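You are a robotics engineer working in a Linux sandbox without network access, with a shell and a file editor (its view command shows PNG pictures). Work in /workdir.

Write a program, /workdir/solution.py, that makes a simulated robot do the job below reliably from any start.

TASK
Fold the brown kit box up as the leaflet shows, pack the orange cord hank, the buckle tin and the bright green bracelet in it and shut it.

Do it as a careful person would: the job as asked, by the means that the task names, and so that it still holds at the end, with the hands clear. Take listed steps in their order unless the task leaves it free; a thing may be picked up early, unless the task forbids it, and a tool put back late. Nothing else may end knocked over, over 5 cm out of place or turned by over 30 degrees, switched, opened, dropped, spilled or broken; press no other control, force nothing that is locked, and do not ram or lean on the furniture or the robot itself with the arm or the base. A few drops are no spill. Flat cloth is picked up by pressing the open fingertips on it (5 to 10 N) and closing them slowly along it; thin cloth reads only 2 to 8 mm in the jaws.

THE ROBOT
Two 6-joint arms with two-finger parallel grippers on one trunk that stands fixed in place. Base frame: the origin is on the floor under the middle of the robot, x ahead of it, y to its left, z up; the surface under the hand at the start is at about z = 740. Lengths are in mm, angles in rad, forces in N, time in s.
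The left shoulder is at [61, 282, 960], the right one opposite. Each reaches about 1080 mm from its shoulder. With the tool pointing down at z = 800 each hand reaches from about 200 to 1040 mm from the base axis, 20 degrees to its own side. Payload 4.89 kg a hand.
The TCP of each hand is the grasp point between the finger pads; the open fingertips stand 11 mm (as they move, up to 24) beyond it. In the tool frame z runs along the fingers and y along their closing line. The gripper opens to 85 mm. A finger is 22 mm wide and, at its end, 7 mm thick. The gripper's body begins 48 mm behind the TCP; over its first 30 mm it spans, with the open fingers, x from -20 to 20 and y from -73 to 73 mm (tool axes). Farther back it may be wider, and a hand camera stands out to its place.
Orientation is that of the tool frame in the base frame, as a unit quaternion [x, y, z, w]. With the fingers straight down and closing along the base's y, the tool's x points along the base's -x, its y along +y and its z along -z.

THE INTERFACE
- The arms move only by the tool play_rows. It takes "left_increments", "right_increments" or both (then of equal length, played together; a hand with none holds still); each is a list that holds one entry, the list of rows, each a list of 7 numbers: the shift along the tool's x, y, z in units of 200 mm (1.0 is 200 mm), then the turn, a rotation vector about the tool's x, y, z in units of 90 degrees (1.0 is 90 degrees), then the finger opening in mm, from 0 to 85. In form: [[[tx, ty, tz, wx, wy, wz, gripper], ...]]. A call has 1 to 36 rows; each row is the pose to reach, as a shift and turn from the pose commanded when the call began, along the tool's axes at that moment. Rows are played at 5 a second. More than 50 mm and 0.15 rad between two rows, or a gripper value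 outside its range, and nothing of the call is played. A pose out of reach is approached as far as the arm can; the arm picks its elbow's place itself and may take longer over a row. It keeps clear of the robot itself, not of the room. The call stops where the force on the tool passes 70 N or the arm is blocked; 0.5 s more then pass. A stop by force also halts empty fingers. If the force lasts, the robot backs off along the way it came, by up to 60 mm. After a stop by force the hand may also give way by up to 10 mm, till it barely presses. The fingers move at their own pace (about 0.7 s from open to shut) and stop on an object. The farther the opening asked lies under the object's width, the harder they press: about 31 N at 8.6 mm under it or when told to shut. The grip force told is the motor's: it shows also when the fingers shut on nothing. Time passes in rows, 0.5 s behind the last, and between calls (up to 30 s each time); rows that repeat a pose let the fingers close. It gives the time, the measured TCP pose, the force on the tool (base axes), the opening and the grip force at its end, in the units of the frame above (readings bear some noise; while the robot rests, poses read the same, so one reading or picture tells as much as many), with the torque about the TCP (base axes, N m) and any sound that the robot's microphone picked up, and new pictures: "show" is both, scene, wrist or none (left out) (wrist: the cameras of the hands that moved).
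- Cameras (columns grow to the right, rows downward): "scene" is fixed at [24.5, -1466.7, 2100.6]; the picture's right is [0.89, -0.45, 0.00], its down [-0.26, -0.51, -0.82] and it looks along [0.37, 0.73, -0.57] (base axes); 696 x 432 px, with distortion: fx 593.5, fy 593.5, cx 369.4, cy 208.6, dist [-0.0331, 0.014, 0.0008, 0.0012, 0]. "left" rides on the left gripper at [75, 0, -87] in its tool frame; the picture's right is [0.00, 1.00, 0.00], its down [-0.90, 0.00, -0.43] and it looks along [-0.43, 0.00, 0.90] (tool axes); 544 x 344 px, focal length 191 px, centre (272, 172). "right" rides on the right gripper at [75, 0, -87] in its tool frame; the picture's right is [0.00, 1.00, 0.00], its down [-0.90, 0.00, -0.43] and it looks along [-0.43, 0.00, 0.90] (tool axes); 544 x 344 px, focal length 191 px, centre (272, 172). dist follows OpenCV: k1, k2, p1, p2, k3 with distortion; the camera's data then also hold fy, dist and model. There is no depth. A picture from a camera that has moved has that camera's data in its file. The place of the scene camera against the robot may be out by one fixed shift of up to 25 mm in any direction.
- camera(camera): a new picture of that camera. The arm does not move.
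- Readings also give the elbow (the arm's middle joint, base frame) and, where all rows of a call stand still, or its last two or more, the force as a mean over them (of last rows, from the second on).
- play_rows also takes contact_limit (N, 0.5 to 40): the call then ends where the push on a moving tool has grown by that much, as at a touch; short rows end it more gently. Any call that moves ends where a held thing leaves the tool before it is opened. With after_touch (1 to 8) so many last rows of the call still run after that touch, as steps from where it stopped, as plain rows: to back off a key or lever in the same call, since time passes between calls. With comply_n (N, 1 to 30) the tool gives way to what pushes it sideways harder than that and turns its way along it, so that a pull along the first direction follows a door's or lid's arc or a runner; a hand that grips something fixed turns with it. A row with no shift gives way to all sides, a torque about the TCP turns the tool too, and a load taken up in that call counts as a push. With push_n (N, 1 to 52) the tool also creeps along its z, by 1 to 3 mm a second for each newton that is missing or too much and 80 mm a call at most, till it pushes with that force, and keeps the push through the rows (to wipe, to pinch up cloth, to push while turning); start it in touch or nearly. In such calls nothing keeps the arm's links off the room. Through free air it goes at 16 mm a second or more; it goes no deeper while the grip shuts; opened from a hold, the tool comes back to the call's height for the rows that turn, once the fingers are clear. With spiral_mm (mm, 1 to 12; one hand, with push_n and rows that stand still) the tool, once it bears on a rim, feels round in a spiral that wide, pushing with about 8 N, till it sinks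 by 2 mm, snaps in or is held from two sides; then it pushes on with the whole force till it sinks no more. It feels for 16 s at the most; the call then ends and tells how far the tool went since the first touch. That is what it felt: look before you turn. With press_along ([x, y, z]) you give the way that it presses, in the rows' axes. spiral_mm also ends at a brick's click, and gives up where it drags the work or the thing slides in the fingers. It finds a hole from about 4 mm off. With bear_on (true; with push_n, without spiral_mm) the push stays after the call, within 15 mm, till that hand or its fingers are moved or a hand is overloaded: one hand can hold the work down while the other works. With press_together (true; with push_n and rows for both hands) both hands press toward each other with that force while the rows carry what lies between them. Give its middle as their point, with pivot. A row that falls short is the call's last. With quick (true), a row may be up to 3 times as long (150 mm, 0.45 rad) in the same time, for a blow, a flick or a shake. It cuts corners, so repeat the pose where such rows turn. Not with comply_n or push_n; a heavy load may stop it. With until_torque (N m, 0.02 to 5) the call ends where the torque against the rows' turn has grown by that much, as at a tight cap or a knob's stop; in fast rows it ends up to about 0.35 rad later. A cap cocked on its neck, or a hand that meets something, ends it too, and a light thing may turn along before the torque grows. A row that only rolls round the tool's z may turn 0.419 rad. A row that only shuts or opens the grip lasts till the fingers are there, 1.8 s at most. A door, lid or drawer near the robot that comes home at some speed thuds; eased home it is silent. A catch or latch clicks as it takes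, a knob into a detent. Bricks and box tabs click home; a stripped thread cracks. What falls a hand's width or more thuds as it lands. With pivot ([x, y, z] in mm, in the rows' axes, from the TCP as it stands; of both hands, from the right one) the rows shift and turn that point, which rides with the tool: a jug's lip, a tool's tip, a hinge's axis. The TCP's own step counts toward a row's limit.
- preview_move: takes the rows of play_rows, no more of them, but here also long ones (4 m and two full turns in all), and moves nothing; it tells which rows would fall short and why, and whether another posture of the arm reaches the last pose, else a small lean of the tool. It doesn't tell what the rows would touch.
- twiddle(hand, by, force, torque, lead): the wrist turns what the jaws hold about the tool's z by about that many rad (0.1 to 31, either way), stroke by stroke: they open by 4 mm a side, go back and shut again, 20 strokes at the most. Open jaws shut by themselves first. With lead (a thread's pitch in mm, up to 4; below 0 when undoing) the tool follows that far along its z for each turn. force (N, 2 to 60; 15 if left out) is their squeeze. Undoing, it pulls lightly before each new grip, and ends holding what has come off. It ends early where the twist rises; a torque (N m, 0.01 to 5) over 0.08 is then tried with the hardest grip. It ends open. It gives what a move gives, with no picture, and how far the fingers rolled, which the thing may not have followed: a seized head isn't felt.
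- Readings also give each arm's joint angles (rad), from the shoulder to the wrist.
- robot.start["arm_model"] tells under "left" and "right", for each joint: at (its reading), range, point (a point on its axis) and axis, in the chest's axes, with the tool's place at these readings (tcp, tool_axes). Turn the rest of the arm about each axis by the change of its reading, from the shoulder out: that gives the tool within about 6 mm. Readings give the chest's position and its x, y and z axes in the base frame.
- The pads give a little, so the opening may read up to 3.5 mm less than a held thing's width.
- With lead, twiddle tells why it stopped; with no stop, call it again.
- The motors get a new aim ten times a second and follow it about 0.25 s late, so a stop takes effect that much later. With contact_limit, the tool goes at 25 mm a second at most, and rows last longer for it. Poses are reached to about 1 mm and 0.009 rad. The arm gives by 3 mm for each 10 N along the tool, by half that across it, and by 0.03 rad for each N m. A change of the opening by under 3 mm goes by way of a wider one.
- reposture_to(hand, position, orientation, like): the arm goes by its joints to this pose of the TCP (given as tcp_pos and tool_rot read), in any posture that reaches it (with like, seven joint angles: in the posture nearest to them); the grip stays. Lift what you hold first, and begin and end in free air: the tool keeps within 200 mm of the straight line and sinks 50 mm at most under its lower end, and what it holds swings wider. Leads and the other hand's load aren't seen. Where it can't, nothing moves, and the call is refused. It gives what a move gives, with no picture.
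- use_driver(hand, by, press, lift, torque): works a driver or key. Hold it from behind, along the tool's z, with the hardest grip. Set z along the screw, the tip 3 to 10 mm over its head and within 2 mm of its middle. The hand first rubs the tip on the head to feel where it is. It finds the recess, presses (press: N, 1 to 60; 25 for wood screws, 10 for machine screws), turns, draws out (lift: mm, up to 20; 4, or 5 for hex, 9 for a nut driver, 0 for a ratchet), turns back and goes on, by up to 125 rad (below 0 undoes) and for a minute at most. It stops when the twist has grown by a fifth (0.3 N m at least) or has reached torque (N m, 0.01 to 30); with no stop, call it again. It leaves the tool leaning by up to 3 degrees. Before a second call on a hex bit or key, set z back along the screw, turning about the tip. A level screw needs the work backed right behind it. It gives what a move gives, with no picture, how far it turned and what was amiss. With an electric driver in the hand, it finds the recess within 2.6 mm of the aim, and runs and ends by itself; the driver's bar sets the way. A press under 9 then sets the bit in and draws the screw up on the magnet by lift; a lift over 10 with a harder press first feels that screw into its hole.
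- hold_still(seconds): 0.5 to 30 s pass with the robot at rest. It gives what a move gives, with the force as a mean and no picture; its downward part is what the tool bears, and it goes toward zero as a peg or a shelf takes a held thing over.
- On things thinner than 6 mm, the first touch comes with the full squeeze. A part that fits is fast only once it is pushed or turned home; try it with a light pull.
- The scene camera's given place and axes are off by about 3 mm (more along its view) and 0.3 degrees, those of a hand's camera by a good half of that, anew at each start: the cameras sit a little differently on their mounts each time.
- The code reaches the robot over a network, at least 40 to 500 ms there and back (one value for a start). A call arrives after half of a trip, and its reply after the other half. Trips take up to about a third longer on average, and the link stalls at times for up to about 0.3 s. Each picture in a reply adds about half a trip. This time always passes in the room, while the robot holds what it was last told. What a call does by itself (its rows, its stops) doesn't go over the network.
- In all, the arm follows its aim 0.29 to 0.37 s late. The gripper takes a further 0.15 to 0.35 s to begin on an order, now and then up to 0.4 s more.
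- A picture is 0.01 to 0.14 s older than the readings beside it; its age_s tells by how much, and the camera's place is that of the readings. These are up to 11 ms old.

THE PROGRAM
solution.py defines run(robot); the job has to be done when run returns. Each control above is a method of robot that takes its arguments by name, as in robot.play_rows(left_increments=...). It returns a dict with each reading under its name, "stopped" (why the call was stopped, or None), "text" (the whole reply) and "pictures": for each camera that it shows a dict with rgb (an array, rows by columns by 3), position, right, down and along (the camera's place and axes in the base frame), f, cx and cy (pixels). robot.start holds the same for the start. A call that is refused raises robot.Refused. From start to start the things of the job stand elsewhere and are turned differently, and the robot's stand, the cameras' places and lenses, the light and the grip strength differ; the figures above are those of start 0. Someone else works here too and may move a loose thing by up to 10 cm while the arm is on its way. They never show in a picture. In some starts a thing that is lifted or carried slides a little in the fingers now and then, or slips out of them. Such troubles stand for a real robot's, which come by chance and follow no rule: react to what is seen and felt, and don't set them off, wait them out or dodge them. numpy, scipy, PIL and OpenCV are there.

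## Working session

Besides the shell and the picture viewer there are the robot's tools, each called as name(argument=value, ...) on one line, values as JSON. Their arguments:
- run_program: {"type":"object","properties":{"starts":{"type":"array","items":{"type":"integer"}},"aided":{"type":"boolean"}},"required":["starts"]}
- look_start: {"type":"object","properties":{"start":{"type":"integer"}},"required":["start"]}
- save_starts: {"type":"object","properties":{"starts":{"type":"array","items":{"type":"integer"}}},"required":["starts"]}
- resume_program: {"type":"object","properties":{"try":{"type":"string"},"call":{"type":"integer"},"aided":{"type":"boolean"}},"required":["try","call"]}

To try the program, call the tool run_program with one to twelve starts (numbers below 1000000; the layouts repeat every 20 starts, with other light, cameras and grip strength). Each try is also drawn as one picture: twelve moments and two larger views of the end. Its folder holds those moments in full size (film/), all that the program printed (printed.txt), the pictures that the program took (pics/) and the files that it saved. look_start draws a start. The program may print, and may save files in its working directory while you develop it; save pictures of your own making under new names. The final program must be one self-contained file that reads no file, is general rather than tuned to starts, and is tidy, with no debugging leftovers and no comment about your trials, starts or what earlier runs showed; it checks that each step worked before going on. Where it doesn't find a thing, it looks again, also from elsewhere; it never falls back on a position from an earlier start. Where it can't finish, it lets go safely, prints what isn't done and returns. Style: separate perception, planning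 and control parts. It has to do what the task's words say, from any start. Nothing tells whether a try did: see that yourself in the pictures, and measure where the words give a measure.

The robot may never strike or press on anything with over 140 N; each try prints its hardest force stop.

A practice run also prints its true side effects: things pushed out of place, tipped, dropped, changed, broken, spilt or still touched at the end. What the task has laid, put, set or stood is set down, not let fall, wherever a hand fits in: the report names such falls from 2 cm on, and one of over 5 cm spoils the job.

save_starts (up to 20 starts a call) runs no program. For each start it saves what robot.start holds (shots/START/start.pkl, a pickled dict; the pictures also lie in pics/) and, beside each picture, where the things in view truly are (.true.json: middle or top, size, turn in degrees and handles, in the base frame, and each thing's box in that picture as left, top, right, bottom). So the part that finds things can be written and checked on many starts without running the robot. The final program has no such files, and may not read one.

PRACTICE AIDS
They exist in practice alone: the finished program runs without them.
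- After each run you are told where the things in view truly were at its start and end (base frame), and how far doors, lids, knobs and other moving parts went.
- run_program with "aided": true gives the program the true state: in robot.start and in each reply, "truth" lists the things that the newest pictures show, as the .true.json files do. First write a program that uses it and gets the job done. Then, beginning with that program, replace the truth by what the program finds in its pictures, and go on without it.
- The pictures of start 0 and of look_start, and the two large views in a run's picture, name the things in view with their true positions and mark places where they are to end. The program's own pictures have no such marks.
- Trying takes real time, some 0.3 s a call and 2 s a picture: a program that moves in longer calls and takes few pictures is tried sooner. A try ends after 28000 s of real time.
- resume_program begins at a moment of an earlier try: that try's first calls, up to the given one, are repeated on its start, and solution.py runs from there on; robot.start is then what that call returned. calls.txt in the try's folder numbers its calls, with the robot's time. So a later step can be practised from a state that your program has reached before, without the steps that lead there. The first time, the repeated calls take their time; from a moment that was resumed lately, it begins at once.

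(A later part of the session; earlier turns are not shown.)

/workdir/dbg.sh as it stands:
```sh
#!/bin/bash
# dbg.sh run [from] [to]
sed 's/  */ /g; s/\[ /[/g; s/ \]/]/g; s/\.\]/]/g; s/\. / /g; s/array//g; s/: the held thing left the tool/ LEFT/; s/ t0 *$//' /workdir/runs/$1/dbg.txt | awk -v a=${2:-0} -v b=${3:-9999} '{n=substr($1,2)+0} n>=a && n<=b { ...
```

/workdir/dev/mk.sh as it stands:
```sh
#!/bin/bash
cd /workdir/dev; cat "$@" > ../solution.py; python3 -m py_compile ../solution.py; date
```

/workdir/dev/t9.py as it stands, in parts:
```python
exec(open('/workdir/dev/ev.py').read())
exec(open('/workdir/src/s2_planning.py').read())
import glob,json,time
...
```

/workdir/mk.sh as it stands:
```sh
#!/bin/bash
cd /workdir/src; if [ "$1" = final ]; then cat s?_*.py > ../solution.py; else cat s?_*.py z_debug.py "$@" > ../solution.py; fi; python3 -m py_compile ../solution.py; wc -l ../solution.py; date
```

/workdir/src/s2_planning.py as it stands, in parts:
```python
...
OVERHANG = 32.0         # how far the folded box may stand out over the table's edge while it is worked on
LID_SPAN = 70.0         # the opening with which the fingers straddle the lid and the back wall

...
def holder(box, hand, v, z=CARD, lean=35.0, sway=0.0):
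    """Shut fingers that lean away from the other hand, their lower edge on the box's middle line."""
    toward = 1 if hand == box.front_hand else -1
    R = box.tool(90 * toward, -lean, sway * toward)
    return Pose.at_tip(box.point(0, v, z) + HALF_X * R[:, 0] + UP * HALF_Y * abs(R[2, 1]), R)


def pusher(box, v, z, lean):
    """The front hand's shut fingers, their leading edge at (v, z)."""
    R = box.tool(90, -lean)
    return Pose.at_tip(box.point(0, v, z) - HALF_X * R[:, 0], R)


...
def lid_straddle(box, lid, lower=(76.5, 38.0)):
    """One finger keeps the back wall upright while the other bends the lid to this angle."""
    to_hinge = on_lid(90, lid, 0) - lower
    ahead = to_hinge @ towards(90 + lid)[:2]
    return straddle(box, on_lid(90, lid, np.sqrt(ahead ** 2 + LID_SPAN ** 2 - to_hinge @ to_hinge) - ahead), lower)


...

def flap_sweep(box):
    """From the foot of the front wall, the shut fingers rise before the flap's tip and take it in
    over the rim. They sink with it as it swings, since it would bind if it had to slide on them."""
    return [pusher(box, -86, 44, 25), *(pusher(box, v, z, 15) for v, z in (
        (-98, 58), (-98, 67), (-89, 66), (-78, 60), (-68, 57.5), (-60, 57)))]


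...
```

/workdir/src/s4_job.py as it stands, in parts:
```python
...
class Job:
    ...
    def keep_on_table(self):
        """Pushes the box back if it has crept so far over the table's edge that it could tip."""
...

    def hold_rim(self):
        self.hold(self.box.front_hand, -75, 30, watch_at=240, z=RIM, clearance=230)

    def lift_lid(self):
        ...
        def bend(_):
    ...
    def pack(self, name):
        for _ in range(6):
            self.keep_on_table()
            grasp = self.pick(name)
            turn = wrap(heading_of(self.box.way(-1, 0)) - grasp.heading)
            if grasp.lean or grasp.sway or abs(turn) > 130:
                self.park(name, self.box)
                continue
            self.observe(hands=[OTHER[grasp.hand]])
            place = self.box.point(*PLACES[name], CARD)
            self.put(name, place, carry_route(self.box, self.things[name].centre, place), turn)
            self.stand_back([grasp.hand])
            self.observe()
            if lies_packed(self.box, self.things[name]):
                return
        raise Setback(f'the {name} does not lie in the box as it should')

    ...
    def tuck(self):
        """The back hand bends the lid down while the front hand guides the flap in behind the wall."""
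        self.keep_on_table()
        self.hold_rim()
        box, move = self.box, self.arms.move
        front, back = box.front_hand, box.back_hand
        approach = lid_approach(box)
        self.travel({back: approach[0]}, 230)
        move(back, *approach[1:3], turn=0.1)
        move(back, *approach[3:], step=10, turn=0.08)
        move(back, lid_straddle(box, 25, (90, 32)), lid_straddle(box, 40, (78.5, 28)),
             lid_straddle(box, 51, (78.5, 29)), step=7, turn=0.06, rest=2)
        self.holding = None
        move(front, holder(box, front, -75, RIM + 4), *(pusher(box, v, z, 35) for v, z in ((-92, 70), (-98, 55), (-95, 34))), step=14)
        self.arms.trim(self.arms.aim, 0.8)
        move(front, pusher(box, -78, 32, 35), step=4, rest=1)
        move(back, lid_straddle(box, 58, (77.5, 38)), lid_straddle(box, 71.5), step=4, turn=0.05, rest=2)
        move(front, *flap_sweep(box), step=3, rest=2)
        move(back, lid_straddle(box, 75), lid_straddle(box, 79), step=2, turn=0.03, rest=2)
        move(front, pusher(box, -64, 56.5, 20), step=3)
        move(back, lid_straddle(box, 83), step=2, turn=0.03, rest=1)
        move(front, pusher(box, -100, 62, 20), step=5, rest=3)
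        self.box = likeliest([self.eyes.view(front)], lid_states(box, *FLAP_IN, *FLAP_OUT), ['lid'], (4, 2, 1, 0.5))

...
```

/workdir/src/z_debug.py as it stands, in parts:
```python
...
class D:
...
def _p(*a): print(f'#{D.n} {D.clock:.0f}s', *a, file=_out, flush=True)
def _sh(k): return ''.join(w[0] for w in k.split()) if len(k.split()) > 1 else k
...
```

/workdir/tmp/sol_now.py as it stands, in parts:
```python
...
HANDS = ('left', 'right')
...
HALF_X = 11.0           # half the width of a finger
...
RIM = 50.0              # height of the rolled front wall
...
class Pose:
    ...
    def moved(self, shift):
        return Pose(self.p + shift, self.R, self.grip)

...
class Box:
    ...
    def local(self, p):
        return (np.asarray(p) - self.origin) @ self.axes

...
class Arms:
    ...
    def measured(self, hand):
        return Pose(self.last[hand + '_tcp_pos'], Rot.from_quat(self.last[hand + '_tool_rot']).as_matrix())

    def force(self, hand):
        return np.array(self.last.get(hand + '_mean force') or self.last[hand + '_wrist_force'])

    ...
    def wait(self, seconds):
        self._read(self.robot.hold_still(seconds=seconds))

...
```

```bash
cd /workdir && cp -r src tmp/src_v4 && python3 - <<'EOF'
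import re
p='src/s4_job.py'; s=open(p).read()
s=s.replace('''    def hold_rim(self):
        self.hold(self.box.front_hand, -75, 30, watch_at=240, z=RIM, clearance=230)
''','''    def hold_rim(self, v=-74, z=RIM):
        self.hold(self.box.front_hand, v, 30, watch_at=240, z=z, clearance=230)
''')
s=s.replace('''        self.keep_on_table()
        self.hold_rim()
        box, move''','''        self.keep_on_table()
        self.hold_rim(*RIM_WEDGE)
        box, move''')
s=s.replace('''        move(front, holder(box, front, -75, RIM + 4), *(pusher(box, v, z, 35) for v, z in ((-92, 70), (-98, 55), (-95, 34))), step=14)
''','''        move(front, *leaving_rim(box), step=4)
''')
open(p,'w').write(s)
p='src/s2_planning.py'; s=open(p).read()
s=s.replace('''LID_SPAN = 70.0 ''','''RIM_WEDGE = (-84.5, RIM - 4.6)      # the fingers' lower edge, when their slanting end bears on the rim's outer edge
LID_SPAN = 70.0 ''')
s=s.replace('''def flap_sweep(box):''','''def leaving_rim(box):
    """The fingers' end slides down over the rim's edge and so bars the way of the box, which the
    bent lid would else drive forward."""
    return [pusher(box, v, z, 35) for v, z in ((-67, 59.5), (-85, 50), (-86, 34))]


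def flap_sweep(box):''')
open(p,'w').write(s)
EOF
cat > src/x_appr.py <<'EOF'

# dev: the hand-over traced
def _state(j, tag):
    seen = {}
    for cam in (j.box.front_hand, 'scene'):
        j.robot.camera(camera=cam); seen.update(D.now)
        if all(k in seen for k in ('back wall', 'lid', 'box')): break
    b = j.box; s = tag
    for h in HANDS:
        m = j.arms.measured(h); s += f" {'F' if h == b.front_hand else 'B'}{np.round(b.local(m.tip - HALF_X * m.R[:, 0] if h == b.front_hand else m.tip)[1:], 1)} f{np.round((b.axes.T @ j.arms.force(h))[1:], 1)}"
    s += ' | ' + ' '.join(f"{_sh(k)}={seen[k]['now']:.0f}" for k in ('back wall', 'lid', 'lid flap') if k in seen)
    if 'box' in seen: s += f" box{b.local(seen['box']['centre'])[1:]} t{seen['box']['tilt']}"
    _p('--', s)
_tuck = Job.tuck
def _tuck1(j):
    hold = j.hold_rim; mv = j.arms.move; n = [0]
    def hold_rim(*a):
        hold(*a); _state(j, 'held'); j.arms.move = move
    def move(hand, *path, **k):
        n[0] += 1
        if n[0] == 4:
            mv(hand, path[0], **k); _state(j, 'released')
            mv(hand, path[0].moved((path[1].p - path[0].p) / 2), **k); _state(j, 'half')
            mv(hand, path[1], **k); _state(j, 'edge')
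            r = mv(hand, *path[2:], **k); _state(j, 'front'); return r
        r = mv(hand, *path, **k)
        if 4 < n[0] < 8 or n[0] == 2: _state(j, f'{n[0]}')
        return r
    j.hold_rim = hold_rim
    try: _tuck(j)
    finally: del j.arms.move; j.hold_rim = hold
Job.tuck = _tuck1
_steps = Job.steps
Job.steps = lambda j: _steps(j)[:9] + _steps(j)[12:13]
EOF
./mk.sh x_appr.py
```

```text
1837 ../solution.py
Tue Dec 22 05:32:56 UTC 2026
```

run_program(starts=[126,120,124], aided=true)

```text
start 126: the program ran to its end; ended at 767 s after 337 calls; force stops 0; side effects: none; picture: runs/076_start126/film.png
truly, at the start (base frame, mm): brown kit box middle [831.0, 86.0, 741.0], turned 176.0 degrees; orange cord hank middle [970.0, 308.0, 750.0], turned -16.0 degrees; brown kit box inside top [831.0, 84.0, 743.0], turned 176.0 degrees; buckle tin middle [751.0, -286.0, 749.0], turned -148.0 degrees; bright green bracelet middle [924.0, -295.0, 749.0], turned 74.0 degrees; brown kit box right front ear middle [729.0, 196.0, 741.0], turned to -0.0 degrees (shut 90.0, open 0.0); brown kit box inner wall middle [843.0, 239.0, 741.0], turned to 0.0 degrees (shut 90.0, open 0.0); brown kit box wall top middle [841.0, 212.0, 741.0], turned to -0.0 degrees (shut 90.0, open 0.0); brown kit box front wall middle [839.0, 186.0, 741.0], turned to -0.0 degrees (shut 90.0, open 0.0); brown kit box lid flap middle [809.0, -199.0, 741.0], turned to 0.0 degrees (shut 90.0, open 0.0); brown kit box right side middle [721.0, 94.0, 741.0], turned to 0.0 degrees (shut 90.0, open 0.0); brown kit box right lid wing middle [716.0, -104.0, 741.0], turned to 0.0 degrees (shut 90.0, open 0.0); brown kit box left front ear middle [949.0, 179.0, 741.0], turned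 to -0.0 degrees (shut 90.0, open 0.0); brown kit box lid middle [816.0, -109.0, 741.0], turned to 0.0 degrees (shut 90.0, open 0.0); brown kit box right back ear middle [714.0, -5.0, 741.0], turned to 0.0 degrees (shut 90.0, open 0.0); brown kit box left side middle [941.0, 77.0, 741.0], turned to 0.0 degrees (shut 90.0, open 0.0)
truly, at the end (base frame, mm): brown kit box inside top [673.0, 4.0, 743.0], turned -179.0 degrees; buckle tin middle [757.0, -359.0, 749.0], turned -148.0 degrees; bright green bracelet middle [924.0, -295.0, 749.0], turned 74.0 degrees; brown kit box wall top middle [671.0, 79.0, 789.0], turned to 89.0 degrees (shut 90.0, open 0.0)
truly, parts that move: brown kit box right front ear turns from 90 (shut) to 0 (open) degrees: -0 at the start, -57.2 to 164.2 on the way, 89.6 at the end; brown kit box inner wall turns from 90 (shut) to 0 (open) degrees: 0 at the start, 0 to 109.2 on the way, 90.1 at the end; brown kit box wall top turns from 90 (shut) to 0 (open) degrees: -0 at the start, -0 to 98.2 on the way, 89 at the end; brown kit box front wall turns from 90 (shut) to 0 (open) degrees: -0 at the start, -0.1 to 90.6 on the way, 89.4 at the end; brown kit box lid flap turns from 90 (shut) to 0 (open) degrees: 0 at the start, 0 to 114.6 on the way, 86 at the end; brown kit box right side turns from 90 (shut) to 0 (open) degrees: 0 at the start, -0.5 to 154.6 on the way, 89.5 at the end; brown kit box right lid wing turns from 90 (shut) to 0 (open) degrees: 0 at the start, -0.1 to 161.4 on the way, 92.5 at the end; brown kit box left front ear turns from 90 (shut) to 0 (open) degrees: -0 at the start, -61.8 to 160.6 on the way, 90 at the end
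The box is folded, packed and shut.

start 120: the program ran to its end; ended at 885 s after 326 calls; force stops 1, the hardest at 74 N; side effects: none; picture: runs/076_start120/film.png
truly, at the start (base frame, mm): brown kit box middle [821.0, 51.0, 741.0], turned -10.0 degrees; orange cord hank middle [889.0, 453.0, 750.0], turned -51.0 degrees; brown kit box inside top [821.0, 52.0, 743.0], turned -10.0 degrees; buckle tin middle [809.0, -230.0, 749.0], turned 167.0 degrees; bright green bracelet middle [942.0, -225.0, 749.0], turned -32.0 degrees; brown kit box left lid wing middle [756.0, 263.0, 741.0], turned to 0.0 degrees (shut 90.0, open 0.0); brown kit box left back ear middle [729.0, 167.0, 741.0], turned to 0.0 degrees (shut 90.0, open 0.0); brown kit box lid middle [854.0, 243.0, 741.0], turned to 0.0 degrees (shut 90.0, open 0.0); brown kit box lid flap middle [869.0, 332.0, 741.0], turned to 0.0 degrees (shut 90.0, open 0.0); brown kit box back wall middle [838.0, 150.0, 741.0], turned to -0.0 degrees (shut 90.0, open 0.0); brown kit box left side middle [712.0, 69.0, 741.0], turned to 0.0 degrees (shut 90.0, open 0.0); brown kit box inner wall middle [795.0, -101.0, 741.0], turned to 0.0 degrees (shut 90.0, open 0.0); brown kit box wall top middle [799.0, -75.0, 741.0], turned to -0.0 degrees (shut 90.0, open 0.0); brown kit box right lid wing middle [953.0, 229.0, 741.0], turned to 0.0 degrees (shut 90.0, open 0.0); brown kit box front wall middle [804.0, -48.0, 741.0], turned to -0.0 degrees (shut 90.0, open 0.0); brown kit box left front ear middle [695.0, -32.0, 741.0], turned to -0.0 degrees (shut 90.0, open 0.0)
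truly, at the end (base frame, mm): brown kit box inside top [675.0, -25.0, 743.0], turned -1.0 degrees; buckle tin middle [809.0, -230.0, 749.0], turned 167.0 degrees; bright green bracelet middle [942.0, -225.0, 749.0], turned -32.0 degrees; brown kit box wall top middle [674.0, -101.0, 788.0], turned to 92.7 degrees (shut 90.0, open 0.0)
truly, parts that move: brown kit box left lid wing turns from 90 (shut) to 0 (open) degrees: 0 at the start, 0 to 159.4 on the way, 94.3 at the end; brown kit box left back ear turns from 90 (shut) to 0 (open) degrees: 0 at the start, -54.7 to 162.6 on the way, 89.5 at the end; brown kit box lid turns from 90 (shut) to 0 (open) degrees: 0 at the start, -0.2 to 93.7 on the way, 93.7 at the end; brown kit box lid flap turns from 90 (shut) to 0 (open) degrees: 0 at the start, 0 to 113.6 on the way, 86 at the end; brown kit box back wall turns from 90 (shut) to 0 (open) degrees: -0 at the start, -0.4 to 90.7 on the way, 87.4 at the end; brown kit box left side turns from 90 (shut) to 0 (open) degrees: 0 at the start, -0.5 to 153.5 on the way, 90.9 at the end; brown kit box inner wall turns from 90 (shut) to 0 (open) degrees: 0 at the start, 0 to 108.8 on the way, 86.4 at the end; brown kit box wall top turns from 90 (shut) to 0 (open) degrees: -0 at the start, -0 to 98.6 on the way, 92.7 at the end
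The box is folded, packed and shut.

start 124: the program ran to its end; ended at 716 s after 309 calls; force stops 0; side effects: none; picture: runs/076_start124/film.png
truly, at the start (base frame, mm): brown kit box middle [810.0, -25.0, 741.0], turned 7.0 degrees; orange cord hank middle [893.0, 331.0, 750.0], turned -47.0 degrees; brown kit box inside top [809.0, -24.0, 743.0], turned 7.0 degrees; buckle tin middle [967.0, -237.0, 749.0], turned -52.0 degrees; bright green bracelet middle [784.0, -339.0, 749.0], turned -34.0 degrees; brown kit box left lid wing middle [686.0, 159.0, 741.0], turned to 0.0 degrees (shut 90.0, open 0.0); brown kit box left front ear middle [713.0, -141.0, 741.0], turned to -0.0 degrees (shut 90.0, open 0.0); brown kit box inner wall middle [829.0, -178.0, 741.0], turned to 0.0 degrees (shut 90.0, open 0.0); brown kit box left back ear middle [688.0, 60.0, 741.0], turned to 0.0 degrees (shut 90.0, open 0.0); brown kit box wall top middle [825.0, -152.0, 741.0], turned to -0.0 degrees (shut 90.0, open 0.0); brown kit box lid middle [785.0, 168.0, 741.0], turned to 0.0 degrees (shut 90.0, open 0.0); brown kit box front wall middle [822.0, -125.0, 741.0], turned to -0.0 degrees (shut 90.0, open 0.0); brown kit box lid flap middle [774.0, 258.0, 741.0], turned to 0.0 degrees (shut 90.0, open 0.0); brown kit box back wall middle [797.0, 74.0, 741.0], turned to -0.0 degrees (shut 90.0, open 0.0); brown kit box left side middle [700.0, -39.0, 741.0], turned to 0.0 degrees (shut 90.0, open 0.0); brown kit box right lid wing middle [884.0, 184.0, 741.0], turned to 0.0 degrees (shut 90.0, open 0.0)
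truly, at the end (base frame, mm): brown kit box inside top [673.0, -1.0, 743.0], turned 1.0 degrees; buckle tin middle [967.0, -237.0, 749.0], turned -52.0 degrees; bright green bracelet middle [784.0, -339.0, 749.0], turned -34.0 degrees; brown kit box wall top middle [674.0, -77.0, 788.0], turned to 93.1 degrees (shut 90.0, open 0.0)
truly, parts that move: brown kit box left lid wing turns from 90 (shut) to 0 (open) degrees: 0 at the start, -1.6 to 160.6 on the way, 93.7 at the end; brown kit box left front ear turns from 90 (shut) to 0 (open) degrees: -0 at the start, -58.8 to 165.6 on the way, 89.6 at the end; brown kit box inner wall turns from 90 (shut) to 0 (open) degrees: 0 at the start, 0 to 109.5 on the way, 86 at the end; brown kit box left back ear turns from 90 (shut) to 0 (open) degrees: 0 at the start, -58.8 to 163.3 on the way, 89.5 at the end; brown kit box wall top turns from 90 (shut) to 0 (open) degrees: -0 at the start, -0 to 97.9 on the way, 93.1 at the end; brown kit box lid turns from 90 (shut) to 0 (open) degrees: 0 at the start, -0.2 to 93.8 on the way, 93.8 at the end; brown kit box front wall turns from 90 (shut) to 0 (open) degrees: -0 at the start, -0 to 90.5 on the way, 89.4 at the end; brown kit box lid flap turns from 90 (shut) to 0 (open) degrees: 0 at the start, 0 to 112.8 on the way, 85.9 at the end
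The box is folded, packed and shut.
```

```bash
cd /workdir && for r in 076_start126 076_start120 076_start124; do ./dbg.sh $r | grep -E -- '--|!!|bw:|end'; echo; done
```

```text
#245  box lr [674.7 -1.8] -89.4 q0.90 err[0.7 0.8] 0.6 t0 bw:44 lid:17 |bw=43 fw=90 iw=90 lbe=92 lfe=90 ls=91 lid=17 rbe=93 rfe=90 rs=90 wt=90
#294  -- held F[-90.6 37.8] f[-2.8 26.6] B[241.3 220.2] f[-0.4 -0.1] | lid=17 lf=62 box[1.3 1.3]
#299  -- 2 F[-91.4 37] f[-3.7 24.1] B[96.7 61.2] f[0.2 -0.2] | bw=77 lid=23 box[1.3 1.3]
#302  -- released F[-88.1 48] f[-0.3 0] B[50.6 52.7] f[0.2 1.6] | bw=91 lid=47 lf=62 box[-2.7 1.3]
#304  -- half F[-97.7 43.3] f[0.5 -1.2] B[50.7 52.6] f[0.5 2] | bw=91 lid=47 lf=62 box[-2.7 1.3]
#306  -- edge F[-106.4 39.2] f[0.2 -0.3] B[50.6 52.5] f[0.8 2.1] | bw=91 lid=47 lf=62 box[-2.7 1.3]
#308  -- front F[-107.4 21.8] f[-0.6 0.1] B[50.7 52.5] f[0.6 2] | bw=91 lid=47 lf=62 box[-2.7 1.3]
#311  -- 5 F[-96.9 20.2] f[-2.3 0.6] B[51 51.1] f[1.4 0.7] | bw=91 lid=49 lf=62 box[-0.7 1.3]
#313  -- 6 F[-96.5 20.5] f[-2.9 0.1] B[41.1 47.5] f[3 1.2] | bw=91 lid=70 lf=62 box[-0.7 1.3]
#315  -- 7 F[-81.5 52.1] f[-1.9 -0.4] B[40.9 48.8] f[2.2 4.4] | bw=90 lid=70 lf=109 box[-1.7 1.3]
#337  end wt=89 cpu 14

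#202  box lr [676.4 -3.1] 89.6 q0.89 err[0.4 0.9] -0.4 t0 bw:42 lid:2 |bw=43 fw=90 iw=84 lbe=93 lfe=90 ls=91 rbe=93 rfe=90 rs=91 wt=95
#247  -- held B[241 218.8] f[0 0] F[-87 42] f[-2.7 29] | lid=0 lf=58 box[-0.4 1.3]
#251  -- 2 B[98.6 59.3] f[0.5 0.4] F[-87.3 41.2] f[-3.1 28.8] | bw=85 lid=4 box[-0.4 1.3]
#254  -- released B[51.7 51.6] f[2.1 -0.1] F[-85.2 47.2] f[-1.1 0.4] | bw=91 lid=44 lf=58 box[-4.4 2.3]
#256  -- half B[51.7 51.7] f[1.5 1.3] F[-94.1 44.6] f[-0.3 5.4] | bw=91 lid=41 lf=58 box[-10.4 2.3] t1
#258  -- edge B[51.6 51.6] f[1.3 0.8] F[-103.5 39.3] f[-0.5 3.6] | bw=91 lid=39 lf=58 box[-12.4 2.3]
#260  -- front B[51.6 52] f[1.4 0.4] F[-104.4 36.8] f[-4.9 33.5] | bw=91 lid=39 lf=58 box[-12.4 2.3]
#264  !! tuck stopped in row 3 (right hand): the force on the tool passed its limit at 74 N (the readings are from after the stop); the commanded pose is now the measured one
#288  -- held B[239.7 219.8] f[0.5 0.1] F[-87.9 41.2] f[-2.8 28.9] | lid=21 lf=58 box[-0.6 1.3]
#292  -- 2 B[97.6 59.4] f[-0.4 0.7] F[-88.3 40.4] f[-4.1 28.2] | bw=74 lid=27 box[-0.6 1.3]
#295  -- released B[50.9 52.2] f[1 1.4] F[-84.7 46.7] f[-0.1 0] | bw=91 lid=46 lf=58 box[-3.6 1.3]
#297  -- half B[50.9 52.1] f[0.9 2.1] F[-94.1 42.4] f[0.1 0.2] | bw=91 lid=46 lf=58 box[-3.6 1.3]
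#299  -- edge B[50.9 52.1] f[0.8 1.4] F[-103.6 37.6] f[-0.8 -0.1] | bw=91 lid=46 lf=58 box[-3.6 1.3]
#301  -- front B[50.9 52.1] f[1.5 2] F[-104.5 21.7] f[-0.2 -0.1] | bw=91 lid=46 lf=58 box[-3.6 1.3]
#304  -- 5 B[51.4 51.9] f[1.7 1.2] F[-96.4 19.6] f[-2.6 -0.2] | bw=91 lid=48 lf=58 box[-0.6 1.3]
#306  -- 6 B[42.1 47.4] f[2.6 1.1] F[-96.1 19.3] f[-2.6 0.3] | bw=91 lid=70 lf=58 box[-0.6 1.3]
#308  -- 7 B[42.1 49.6] f[2.3 5.9] F[-80.6 50.9] f[-2.8 0.2] | bw=89 lid=68 lf=109 box[-3.6 1.3]
#326  end wt=93 cpu 14

#235  box lr [673.5 0.3] 91.0 q0.83 err[0.5 0.3] 0.0 t0 bw:40 lid:5 |bw=43 fw=90 iw=85 lbe=93 lfe=90 ls=91 rbe=95 rfe=90 rs=91 wt=94
#270  -- held B[237.9 220.6] f[0.2 -0.4] F[-88.4 40.6] f[-4.2 26] | lid=0 lf=60 box[-0.4 1.4]
#274  -- 2 B[96.8 61.7] f[0.7 0] F[-88.9 40.1] f[-6.5 25.6] | bw=86 lid=4 box[-0.4 1.4]
#277  -- released B[50.6 53.3] f[2.8 0.9] F[-84.3 47.7] f[-0.9 -0.2] | bw=91 lid=44 lf=60 box[-4.4 1.4]
#279  -- half B[50.3 53.6] f[1.4 2.6] F[-92.5 43.2] f[-0.4 0.6] | bw=91 lid=43 lf=60 box[-6.4 1.4]
#281  -- edge B[50.4 53.5] f[0.1 1.9] F[-101.4 38.5] f[0.4 0.2] | bw=91 lid=43 lf=60 box[-6.4 1.4]
#283  -- front B[50.4 53.4] f[1.3 0.9] F[-102.8 22] f[-0.5 0.7] | bw=91 lid=43 lf=60 box[-6.4 1.4]
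#286  -- 5 B[50.8 51.6] f[2.2 1.2] F[-97.2 19.4] f[-3 1] | bw=91 lid=49 lf=60 box[-1.4 1.4]
#288  -- 6 B[41.2 47.4] f[2.3 0.7] F[-96.7 19] f[-1.6 0] | bw=91 lid=71 lf=60 box[-0.4 2.4]
#290  -- 7 B[41.4 48.9] f[2.3 4.7] F[-80.6 51.6] f[-2.5 0.1] | bw=90 lid=70 lf=110 box[-0.4 1.4]
#309  end wt=93 cpu 13
```

```bash
cd /workdir && cp tmp/src_v4/s2_planning.py tmp/src_v4/s4_job.py src/ && python3 - <<'EOF'
p='src/s4_job.py'; s=open(p).read()
s=s.replace('''self.hold(self.box.front_hand, -75, 30, watch_at=240, z=RIM, clearance=230)''','''self.hold(self.box.front_hand, -74, 30, watch_at=240, z=RIM, clearance=230)''')
s=s.replace('''        move(back, lid_straddle(box, 25, (90, 32)), lid_straddle(box, 40, (78.5, 28)),
             lid_straddle(box, 51, (78.5, 29)), step=7, turn=0.06, rest=2)
        self.holding = None
        move(front, holder(box, front, -75, RIM + 4), *(pusher(box, v, z, 35) for v, z in ((-92, 70), (-98, 55), (-95, 34))), step=14)
''','''        move(back, lid_straddle(box, 25, (90, 32)), lid_straddle(box, 40, (78.5, 28)),
             lid_straddle(box, 53, (78.5, 29)), step=7, turn=0.06)
        self.arms.wait(8)           # till the crease has eased, or it would drive the freed box off
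        self.holding = None
        move(front, holder(box, front, -74, RIM + 3), step=3)
        move(front, *(pusher(box, v, z, 35) for v, z in ((-94, 68), (-102, 55), (-100, 34))), step=14)
''')
open(p,'w').write(s)
p='src/x_appr.py'; s=open(p).read()
a=s.index("        if n[0] == 4:"); b=s.index("        r = mv(hand, *path, **k)\n        if 4")
s=s[:a]+s[b:]
s=s.replace("if 4 < n[0] < 8 or n[0] == 2","if 3 < n[0] < 8")
open(p,'w').write(s)
EOF
./mk.sh x_appr.py
```

```text
1827 ../solution.py
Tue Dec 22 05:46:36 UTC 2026
```

run_program(starts=[126,120,124], aided=true)

```text
start 126: the program ran to its end; ended at 866 s after 372 calls; force stops 0; side effects: none; picture: runs/077_start126/film.png
truly, at the start (base frame, mm): brown kit box middle [831.0, 86.0, 741.0], turned 176.0 degrees; orange cord hank middle [970.0, 308.0, 750.0], turned -16.0 degrees; brown kit box inside top [831.0, 84.0, 743.0], turned 176.0 degrees; buckle tin middle [751.0, -286.0, 749.0], turned -148.0 degrees; bright green bracelet middle [924.0, -295.0, 749.0], turned 74.0 degrees; brown kit box right front ear middle [729.0, 196.0, 741.0], turned to -0.0 degrees (shut 90.0, open 0.0); brown kit box inner wall middle [843.0, 239.0, 741.0], turned to 0.0 degrees (shut 90.0, open 0.0); brown kit box wall top middle [841.0, 212.0, 741.0], turned to -0.0 degrees (shut 90.0, open 0.0); brown kit box front wall middle [839.0, 186.0, 741.0], turned to -0.0 degrees (shut 90.0, open 0.0); brown kit box lid flap middle [809.0, -199.0, 741.0], turned to 0.0 degrees (shut 90.0, open 0.0); brown kit box right side middle [721.0, 94.0, 741.0], turned to 0.0 degrees (shut 90.0, open 0.0); brown kit box right lid wing middle [716.0, -104.0, 741.0], turned to 0.0 degrees (shut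 90.0, open 0.0); brown kit box left front ear middle [949.0, 179.0, 741.0], turned to -0.0 degrees (shut 90.0, open 0.0); brown kit box lid middle [816.0, -109.0, 741.0], turned to 0.0 degrees (shut 90.0, open 0.0); brown kit box right back ear middle [714.0, -5.0, 741.0], turned to 0.0 degrees (shut 90.0, open 0.0); brown kit box left side middle [941.0, 77.0, 741.0], turned to 0.0 degrees (shut 90.0, open 0.0)
truly, at the end (base frame, mm): brown kit box inside top [666.0, 147.0, 743.0], turned -180.0 degrees; buckle tin middle [757.0, -359.0, 749.0], turned -148.0 degrees; bright green bracelet middle [924.0, -295.0, 749.0], turned 74.0 degrees; brown kit box wall top middle [665.0, 222.0, 788.0], turned to 94.1 degrees (shut 90.0, open 0.0); brown kit box lid middle [666.0, 141.0, 788.0], turned to 93.4 degrees (shut 90.0, open 0.0); brown kit box right lid wing middle [585.0, 144.0, 770.0], turned to 92.9 degrees (shut 90.0, open 0.0); brown kit box front wall middle [665.0, 225.0, 765.0], turned to 89.4 degrees (shut 90.0, open 0.0); brown kit box inner wall middle [665.0, 218.0, 765.0], turned to 85.0 degrees (shut 90.0, open 0.0); brown kit box right side middle [579.0, 148.0, 765.0], turned to 89.7 degrees (shut 90.0, open 0.0)
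truly, parts that move: brown kit box right front ear turns from 90 (shut) to 0 (open) degrees: -0 at the start, -61 to 162.6 on the way, 89.6 at the end; brown kit box inner wall turns from 90 (shut) to 0 (open) degrees: 0 at the start, 0 to 108.2 on the way, 85 at the end; brown kit box wall top turns from 90 (shut) to 0 (open) degrees: -0 at the start, -0 to 98.2 on the way, 94.1 at the end; brown kit box front wall turns from 90 (shut) to 0 (open) degrees: -0 at the start, -0.1 to 90.6 on the way, 89.4 at the end; brown kit box lid flap turns from 90 (shut) to 0 (open) degrees: 0 at the start, 0 to 110 on the way, 86.3 at the end; brown kit box right side turns from 90 (shut) to 0 (open) degrees: 0 at the start, 0 to 155.5 on the way, 89.7 at the end; brown kit box right lid wing turns from 90 (shut) to 0 (open) degrees: 0 at the start, -1.8 to 157.4 on the way, 92.9 at the end; brown kit box left front ear turns from 90 (shut) to 0 (open) degrees: -0 at the start, -66.5 to 163.4 on the way, 89.6 at the end
The box is folded, packed and shut.

start 120: the program ran to its end; ended at 815 s after 283 calls; force stops 0; side effects: none; picture: runs/077_start120/film.png
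truly, at the start (base frame, mm): brown kit box middle [821.0, 51.0, 741.0], turned -10.0 degrees; orange cord hank middle [889.0, 453.0, 750.0], turned -51.0 degrees; brown kit box inside top [821.0, 52.0, 743.0], turned -10.0 degrees; buckle tin middle [809.0, -230.0, 749.0], turned 167.0 degrees; bright green bracelet middle [942.0, -225.0, 749.0], turned -32.0 degrees; brown kit box left lid wing middle [756.0, 263.0, 741.0], turned to 0.0 degrees (shut 90.0, open 0.0); brown kit box left back ear middle [729.0, 167.0, 741.0], turned to 0.0 degrees (shut 90.0, open 0.0); brown kit box lid middle [854.0, 243.0, 741.0], turned to 0.0 degrees (shut 90.0, open 0.0); brown kit box lid flap middle [869.0, 332.0, 741.0], turned to 0.0 degrees (shut 90.0, open 0.0); brown kit box back wall middle [838.0, 150.0, 741.0], turned to -0.0 degrees (shut 90.0, open 0.0); brown kit box left side middle [712.0, 69.0, 741.0], turned to 0.0 degrees (shut 90.0, open 0.0); brown kit box inner wall middle [795.0, -101.0, 741.0], turned to 0.0 degrees (shut 90.0, open 0.0); brown kit box wall top middle [799.0, -75.0, 741.0], turned to -0.0 degrees (shut 90.0, open 0.0); brown kit box right lid wing middle [953.0, 229.0, 741.0], turned to 0.0 degrees (shut 90.0, open 0.0); brown kit box front wall middle [804.0, -48.0, 741.0], turned to -0.0 degrees (shut 90.0, open 0.0); brown kit box left front ear middle [695.0, -32.0, 741.0], turned to -0.0 degrees (shut 90.0, open 0.0)
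truly, at the end (base frame, mm): brown kit box inside top [676.0, -8.0, 743.0], turned 0.0 degrees; buckle tin middle [809.0, -230.0, 749.0], turned 167.0 degrees; bright green bracelet middle [942.0, -225.0, 749.0], turned -32.0 degrees; brown kit box wall top middle [676.0, -83.0, 788.0], turned to 91.5 degrees (shut 90.0, open 0.0)
truly, parts that move: brown kit box left lid wing turns from 90 (shut) to 0 (open) degrees: 0 at the start, 0 to 160.3 on the way, 94.4 at the end; brown kit box left back ear turns from 90 (shut) to 0 (open) degrees: 0 at the start, -53.9 to 163.4 on the way, 89.5 at the end; brown kit box lid turns from 90 (shut) to 0 (open) degrees: 0 at the start, -0.3 to 93.7 on the way, 93.7 at the end; brown kit box lid flap turns from 90 (shut) to 0 (open) degrees: 0 at the start, 0 to 112.7 on the way, 85.9 at the end; brown kit box back wall turns from 90 (shut) to 0 (open) degrees: -0 at the start, -0.8 to 90.7 on the way, 87.4 at the end; brown kit box left side turns from 90 (shut) to 0 (open) degrees: 0 at the start, -0.4 to 153.2 on the way, 91.1 at the end; brown kit box inner wall turns from 90 (shut) to 0 (open) degrees: 0 at the start, 0 to 108.9 on the way, 87.7 at the end; brown kit box wall top turns from 90 (shut) to 0 (open) degrees: -0 at the start, -0 to 98 on the way, 91.5 at the end
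The box is folded, packed and shut.

start 124: the program ran to its end; ended at 722 s after 294 calls; force stops 0; side effects: none; picture: runs/077_start124/film.png
truly, at the start (base frame, mm): brown kit box middle [810.0, -25.0, 741.0], turned 7.0 degrees; orange cord hank middle [893.0, 331.0, 750.0], turned -47.0 degrees; brown kit box inside top [809.0, -24.0, 743.0], turned 7.0 degrees; buckle tin middle [967.0, -237.0, 749.0], turned -52.0 degrees; bright green bracelet middle [784.0, -339.0, 749.0], turned -34.0 degrees; brown kit box left lid wing middle [686.0, 159.0, 741.0], turned to 0.0 degrees (shut 90.0, open 0.0); brown kit box left front ear middle [713.0, -141.0, 741.0], turned to -0.0 degrees (shut 90.0, open 0.0); brown kit box inner wall middle [829.0, -178.0, 741.0], turned to 0.0 degrees (shut 90.0, open 0.0); brown kit box left back ear middle [688.0, 60.0, 741.0], turned to 0.0 degrees (shut 90.0, open 0.0); brown kit box wall top middle [825.0, -152.0, 741.0], turned to -0.0 degrees (shut 90.0, open 0.0); brown kit box lid middle [785.0, 168.0, 741.0], turned to 0.0 degrees (shut 90.0, open 0.0); brown kit box front wall middle [822.0, -125.0, 741.0], turned to -0.0 degrees (shut 90.0, open 0.0); brown kit box lid flap middle [774.0, 258.0, 741.0], turned to 0.0 degrees (shut 90.0, open 0.0); brown kit box back wall middle [797.0, 74.0, 741.0], turned to -0.0 degrees (shut 90.0, open 0.0); brown kit box left side middle [700.0, -39.0, 741.0], turned to 0.0 degrees (shut 90.0, open 0.0); brown kit box right lid wing middle [884.0, 184.0, 741.0], turned to 0.0 degrees (shut 90.0, open 0.0)
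truly, at the end (base frame, mm): brown kit box inside top [676.0, -3.0, 743.0], turned 1.0 degrees; buckle tin middle [967.0, -237.0, 749.0], turned -52.0 degrees; bright green bracelet middle [784.0, -339.0, 749.0], turned -34.0 degrees; brown kit box wall top middle [677.0, -78.0, 788.0], turned to 91.2 degrees (shut 90.0, open 0.0)
truly, parts that move: brown kit box left lid wing turns from 90 (shut) to 0 (open) degrees: 0 at the start, -0.6 to 157.4 on the way, 92.5 at the end; brown kit box left front ear turns from 90 (shut) to 0 (open) degrees: -0 at the start, -60.6 to 165.5 on the way, 89.6 at the end; brown kit box inner wall turns from 90 (shut) to 0 (open) degrees: 0 at the start, 0 to 109.3 on the way, 87.9 at the end; brown kit box left back ear turns from 90 (shut) to 0 (open) degrees: 0 at the start, -60.5 to 165.7 on the way, 89.5 at the end; brown kit box wall top turns from 90 (shut) to 0 (open) degrees: -0 at the start, -0 to 97.3 on the way, 91.2 at the end; brown kit box lid turns from 90 (shut) to 0 (open) degrees: 0 at the start, -0.2 to 94 on the way, 94 at the end; brown kit box front wall turns from 90 (shut) to 0 (open) degrees: -0 at the start, -0 to 90.9 on the way, 89.4 at the end; brown kit box lid flap turns from 90 (shut) to 0 (open) degrees: 0 at the start, 0 to 112.9 on the way, 85.7 at the end
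The box is folded, packed and shut.
```

```bash
cd /workdir && for r in 077_start126 077_start120 077_start124; do ./dbg.sh $r | grep -E -- '--|!!|bw:|end'; echo; done
```

```text
#259  box lr [668.4 -1.6] -90.2 q0.95 err[-0.6 -0.4] -0.2 t0 bw:43 lid:9 |bw=43 fw=90 iw=84 lbe=92 lfe=90 ls=90 lid=8 rbe=93 rfe=90 rs=90 wt=95
#292  -- held F[-73.8 49] f[0.7 28.8] B[240.8 220.1] f[0.1 -0.1] | lid=8 lf=63 box[1.7 3.1] t1
#299  -- 4 F[-72.7 53] f[0.1 1] B[48.1 50.1] f[-0.4 -0.1] | bw=66 lid=33 box[-61.3 1.1]
#301  -- 5 F[-118.2 21.8] f[-0.3 0.8] B[48 50] f[0.3 0] | bw=58 lid=31 box[-75.3 1.1]
#304  -- 6 F[-95.6 20] f[-0.2 0.1] B[49.8 51.5] f[0.6 0.7] | bw=56 lid=31 box[-76.3 1.1]
#306  -- 7 F[-95.7 20] f[-0.1 0] B[41.6 47.8] f[0.3 -0.2] | bw=56 lid=30 box[-100.3 1.1]
#335  -- held F[-74.1 48.9] f[0.7 27.9] B[241.2 218.7] f[-0.1 0] | bw=47 lid=27 lf=56 box[1.5 3.1] t1
#343  -- 4 F[-72.5 52.6] f[-0.6 -0.6] B[51.1 51.7] f[-0.7 2] | bw=91 lid=50 lf=56 box[-0.5 1.1]
#345  -- 5 F[-117 21] f[-1 0] B[51.3 51.6] f[0.6 2.3] | bw=91 lid=50 lf=56 box[-0.5 1.1]
#348  -- 6 F[-95.5 19.3] f[-2 0.5] B[50.6 49.7] f[2 -0.2] | bw=91 lid=52 lf=56 box[0.5 1.1]
#350  -- 7 F[-95.2 19.7] f[-1.1 0.2] B[43 47.4] f[1.7 1] | bw=91 lid=70 lf=56 box[0.5 1.1]
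#372  end fw=89 iw=85 lid=93 lf=86 rlw=93 rs=90 wt=94 cpu 22

#201  box lr [675.9 -4.1] 90.1 q0.89 err[-1.1 0.9] 0.1 t0 bw:43 lid:13 |bw=42 fw=90 iw=88 lbe=94 lfe=90 ls=91 lid=13 rbe=94 rfe=90 rs=91 wt=92
#246  -- held B[240.9 219.3] f[0.3 -0] F[-74.5 49.4] f[0.8 28.1] | lid=13 lf=59 box[-0.2 2.3]
#253  -- 4 B[50.6 50.7] f[0.5 1.5] F[-74.5 52.9] f[-0.7 -0.1] | bw=91 lid=43 lf=59 box[-10.2 1.3]
#255  -- 5 B[50.8 50.7] f[-0.2 1.4] F[-118.8 21.6] f[0.4 -0.6] | bw=91 lid=43 lf=59 box[-10.2 1.3]
#258  -- 6 B[49.5 50.5] f[2.1 1.2] F[-95.3 18.9] f[-3.2 -0.2] | bw=91 lid=52 lf=59 box[0.8 1.3]
#260  -- 7 B[41.6 47.5] f[2.4 0.6] F[-95.8 18.9] f[-2.3 0.1] | bw=91 lid=70 lf=59 box[-0.2 2.3]
#283  end wt=92 cpu 20

#227  box lr [675 1] 90.3 q0.85 err[-1 -1] -0.7 t0 bw:42 lid:7 |bw=43 fw=89 iw=88 lbe=95 lfe=90 ls=91 lid=5 rbe=93 rfe=90 rs=91 wt=91
#260  -- held B[240.1 218.9] f[-0.1 0.2] F[-73.1 49.5] f[1.4 30.2] | lid=5 lf=60 box[1.5 2.4] t1
#268  -- 4 B[49.7 51] f[0.7 1.9] F[-74.2 52.1] f[-0.6 -0.4] | bw=91 lid=45 lf=60 box[-9.5 1.4]
#270  -- 5 B[50.1 51.4] f[0.4 2.4] F[-118.4 21.5] f[0.1 -0.4] | bw=91 lid=44 lf=60 box[-9.5 1.4]
#272  -- 6 B[50.4 51.4] f[2.4 1.6] F[-97.1 20.1] f[-2.6 1.3] | bw=91 lid=50 lf=60 box[-0.5 1.4]
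#274  -- 7 B[41.5 47.9] f[1.7 1.2] F[-96.8 19.6] f[-1.7 0.3] | bw=91 lid=70 lf=59 box[-0.5 1.4]
#294  end wt=91 cpu 20
```

```bash
cd /workdir && python3 - <<'EOF'
p='src/s4_job.py'; s=open(p).read()
s=s.replace('''        move(back, lid_straddle(box, 25, (90, 32)), lid_straddle(box, 40, (78.5, 28)),
             lid_straddle(box, 53, (78.5, 29)), step=7, turn=0.06)
        self.arms.wait(8)           # till the crease has eased, or it would drive the freed box off
        self.holding = None
        move(front, holder(box, front, -74, RIM + 3), step=3)
''','''        bend = [lid_straddle(box, 25, (90, 32)), lid_straddle(box, 40, (78.5, 28)), lid_straddle(box, 52, (78.5, 29))]
        move(back, *bend, step=7, turn=0.06, rest=25)
        move(back, *bend[::-1], approach[-1], *bend, step=7, turn=0.06, rest=2)     # a crease bent only once drives the freed box off
        self.holding = None
        move(front, holder(box, front, -73, RIM + 3), step=3)
''').replace("self.hold(self.box.front_hand, -74, 30,","self.hold(self.box.front_hand, -73, 30,")
open(p,'w').write(s)
p='src/x_appr.py'; s=open(p).read()
s=s.replace("if 3 < n[0] < 8","if 2 < n[0] < 8")
open(p,'w').write(s)
EOF
./mk.sh x_appr.py
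```

```text
1827 ../solution.py
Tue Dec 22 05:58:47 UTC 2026
```

run_program(starts=[126,120,124], aided=true)

```text
start 126: the program ran to its end; ended at 818 s after 356 calls; force stops 0; side effects: none; picture: runs/078_start126/film.png
truly, at the start (base frame, mm): brown kit box middle [831.0, 86.0, 741.0], turned 176.0 degrees; orange cord hank middle [970.0, 308.0, 750.0], turned -16.0 degrees; brown kit box inside top [831.0, 84.0, 743.0], turned 176.0 degrees; buckle tin middle [751.0, -286.0, 749.0], turned -148.0 degrees; bright green bracelet middle [924.0, -295.0, 749.0], turned 74.0 degrees; brown kit box right front ear middle [729.0, 196.0, 741.0], turned to -0.0 degrees (shut 90.0, open 0.0); brown kit box inner wall middle [843.0, 239.0, 741.0], turned to 0.0 degrees (shut 90.0, open 0.0); brown kit box wall top middle [841.0, 212.0, 741.0], turned to -0.0 degrees (shut 90.0, open 0.0); brown kit box front wall middle [839.0, 186.0, 741.0], turned to -0.0 degrees (shut 90.0, open 0.0); brown kit box lid flap middle [809.0, -199.0, 741.0], turned to 0.0 degrees (shut 90.0, open 0.0); brown kit box right side middle [721.0, 94.0, 741.0], turned to 0.0 degrees (shut 90.0, open 0.0); brown kit box right lid wing middle [716.0, -104.0, 741.0], turned to 0.0 degrees (shut 90.0, open 0.0); brown kit box left front ear middle [949.0, 179.0, 741.0], turned to -0.0 degrees (shut 90.0, open 0.0); brown kit box lid middle [816.0, -109.0, 741.0], turned to 0.0 degrees (shut 90.0, open 0.0); brown kit box right back ear middle [714.0, -5.0, 741.0], turned to 0.0 degrees (shut 90.0, open 0.0); brown kit box left side middle [941.0, 77.0, 741.0], turned to 0.0 degrees (shut 90.0, open 0.0)
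truly, at the end (base frame, mm): brown kit box inside top [673.0, 7.0, 743.0], turned 180.0 degrees; buckle tin middle [757.0, -359.0, 749.0], turned -148.0 degrees; bright green bracelet middle [924.0, -295.0, 749.0], turned 74.0 degrees; brown kit box wall top middle [674.0, 82.0, 788.0], turned to 94.3 degrees (shut 90.0, open 0.0)
truly, parts that move: brown kit box right front ear turns from 90 (shut) to 0 (open) degrees: -0 at the start, -63.3 to 163.2 on the way, 89.6 at the end; brown kit box inner wall turns from 90 (shut) to 0 (open) degrees: 0 at the start, 0 to 108.9 on the way, 84.8 at the end; brown kit box wall top turns from 90 (shut) to 0 (open) degrees: -0 at the start, -0 to 97.6 on the way, 94.3 at the end; brown kit box front wall turns from 90 (shut) to 0 (open) degrees: -0 at the start, -0.1 to 90.7 on the way, 89.4 at the end; brown kit box lid flap turns from 90 (shut) to 0 (open) degrees: 0 at the start, 0 to 109 on the way, 85.7 at the end; brown kit box right side turns from 90 (shut) to 0 (open) degrees: 0 at the start, -0.3 to 156 on the way, 91.3 at the end; brown kit box right lid wing turns from 90 (shut) to 0 (open) degrees: 0 at the start, -0.9 to 161.5 on the way, 95 at the end; brown kit box left front ear turns from 90 (shut) to 0 (open) degrees: -0 at the start, -43.4 to 164.2 on the way, 89.6 at the end
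The box is folded, packed and shut.

start 120: the program ran to its end; ended at 829 s after 289 calls; force stops 0; side effects: none; picture: runs/078_start120/film.png
truly, at the start (base frame, mm): brown kit box middle [821.0, 51.0, 741.0], turned -10.0 degrees; orange cord hank middle [889.0, 453.0, 750.0], turned -51.0 degrees; brown kit box inside top [821.0, 52.0, 743.0], turned -10.0 degrees; buckle tin middle [809.0, -230.0, 749.0], turned 167.0 degrees; bright green bracelet middle [942.0, -225.0, 749.0], turned -32.0 degrees; brown kit box left lid wing middle [756.0, 263.0, 741.0], turned to 0.0 degrees (shut 90.0, open 0.0); brown kit box left back ear middle [729.0, 167.0, 741.0], turned to 0.0 degrees (shut 90.0, open 0.0); brown kit box lid middle [854.0, 243.0, 741.0], turned to 0.0 degrees (shut 90.0, open 0.0); brown kit box lid flap middle [869.0, 332.0, 741.0], turned to 0.0 degrees (shut 90.0, open 0.0); brown kit box back wall middle [838.0, 150.0, 741.0], turned to -0.0 degrees (shut 90.0, open 0.0); brown kit box left side middle [712.0, 69.0, 741.0], turned to 0.0 degrees (shut 90.0, open 0.0); brown kit box inner wall middle [795.0, -101.0, 741.0], turned to 0.0 degrees (shut 90.0, open 0.0); brown kit box wall top middle [799.0, -75.0, 741.0], turned to -0.0 degrees (shut 90.0, open 0.0); brown kit box right lid wing middle [953.0, 229.0, 741.0], turned to 0.0 degrees (shut 90.0, open 0.0); brown kit box front wall middle [804.0, -48.0, 741.0], turned to -0.0 degrees (shut 90.0, open 0.0); brown kit box left front ear middle [695.0, -32.0, 741.0], turned to -0.0 degrees (shut 90.0, open 0.0)
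truly, at the end (base frame, mm): brown kit box inside top [676.0, -9.0, 743.0], turned 0.0 degrees; buckle tin middle [809.0, -230.0, 749.0], turned 167.0 degrees; bright green bracelet middle [942.0, -225.0, 749.0], turned -32.0 degrees; brown kit box wall top middle [676.0, -85.0, 788.0], turned to 94.8 degrees (shut 90.0, open 0.0)
truly, parts that move: brown kit box left lid wing turns from 90 (shut) to 0 (open) degrees: 0 at the start, 0 to 156.9 on the way, 92.4 at the end; brown kit box left back ear turns from 90 (shut) to 0 (open) degrees: 0 at the start, -55.9 to 163 on the way, 89.5 at the end; brown kit box lid turns from 90 (shut) to 0 (open) degrees: 0 at the start, -0.2 to 93.6 on the way, 93.6 at the end; brown kit box lid flap turns from 90 (shut) to 0 (open) degrees: 0 at the start, 0 to 110 on the way, 86 at the end; brown kit box back wall turns from 90 (shut) to 0 (open) degrees: -0 at the start, -0.3 to 90.7 on the way, 87.4 at the end; brown kit box left side turns from 90 (shut) to 0 (open) degrees: 0 at the start, -0.2 to 153.8 on the way, 91.2 at the end; brown kit box inner wall turns from 90 (shut) to 0 (open) degrees: 0 at the start, 0 to 108.6 on the way, 84.3 at the end; brown kit box wall top turns from 90 (shut) to 0 (open) degrees: -0 at the start, -0 to 97.7 on the way, 94.8 at the end
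The box is folded, packed and shut.

start 124: the program ran to its end; ended at 759 s after 321 calls; force stops 0; side effects: none; picture: runs/078_start124/film.png
truly, at the start (base frame, mm): brown kit box middle [810.0, -25.0, 741.0], turned 7.0 degrees; orange cord hank middle [893.0, 331.0, 750.0], turned -47.0 degrees; brown kit box inside top [809.0, -24.0, 743.0], turned 7.0 degrees; buckle tin middle [967.0, -237.0, 749.0], turned -52.0 degrees; bright green bracelet middle [784.0, -339.0, 749.0], turned -34.0 degrees; brown kit box left lid wing middle [686.0, 159.0, 741.0], turned to 0.0 degrees (shut 90.0, open 0.0); brown kit box left front ear middle [713.0, -141.0, 741.0], turned to -0.0 degrees (shut 90.0, open 0.0); brown kit box inner wall middle [829.0, -178.0, 741.0], turned to 0.0 degrees (shut 90.0, open 0.0); brown kit box left back ear middle [688.0, 60.0, 741.0], turned to 0.0 degrees (shut 90.0, open 0.0); brown kit box wall top middle [825.0, -152.0, 741.0], turned to -0.0 degrees (shut 90.0, open 0.0); brown kit box lid middle [785.0, 168.0, 741.0], turned to 0.0 degrees (shut 90.0, open 0.0); brown kit box front wall middle [822.0, -125.0, 741.0], turned to -0.0 degrees (shut 90.0, open 0.0); brown kit box lid flap middle [774.0, 258.0, 741.0], turned to 0.0 degrees (shut 90.0, open 0.0); brown kit box back wall middle [797.0, 74.0, 741.0], turned to -0.0 degrees (shut 90.0, open 0.0); brown kit box left side middle [700.0, -39.0, 741.0], turned to 0.0 degrees (shut 90.0, open 0.0); brown kit box right lid wing middle [884.0, 184.0, 741.0], turned to 0.0 degrees (shut 90.0, open 0.0)
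truly, at the end (base frame, mm): brown kit box inside top [674.0, -9.0, 743.0], turned 0.0 degrees; buckle tin middle [967.0, -237.0, 749.0], turned -52.0 degrees; bright green bracelet middle [784.0, -339.0, 749.0], turned -34.0 degrees; brown kit box wall top middle [674.0, -85.0, 788.0], turned to 94.6 degrees (shut 90.0, open 0.0)
truly, parts that move: brown kit box left lid wing turns from 90 (shut) to 0 (open) degrees: 0 at the start, -0.4 to 159.4 on the way, 93.6 at the end; brown kit box left front ear turns from 90 (shut) to 0 (open) degrees: -0 at the start, -56.2 to 162.6 on the way, 89.6 at the end; brown kit box inner wall turns from 90 (shut) to 0 (open) degrees: 0 at the start, 0 to 108.5 on the way, 84.6 at the end; brown kit box left back ear turns from 90 (shut) to 0 (open) degrees: 0 at the start, -56.1 to 164.3 on the way, 89.4 at the end; brown kit box wall top turns from 90 (shut) to 0 (open) degrees: -0 at the start, -0 to 97.7 on the way, 94.6 at the end; brown kit box lid turns from 90 (shut) to 0 (open) degrees: 0 at the start, -0.4 to 93.9 on the way, 93.9 at the end; brown kit box front wall turns from 90 (shut) to 0 (open) degrees: -0 at the start, -0 to 90.5 on the way, 89.4 at the end; brown kit box lid flap turns from 90 (shut) to 0 (open) degrees: 0 at the start, 0 to 118.5 on the way, 85.8 at the end
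The box is folded, packed and shut.
```

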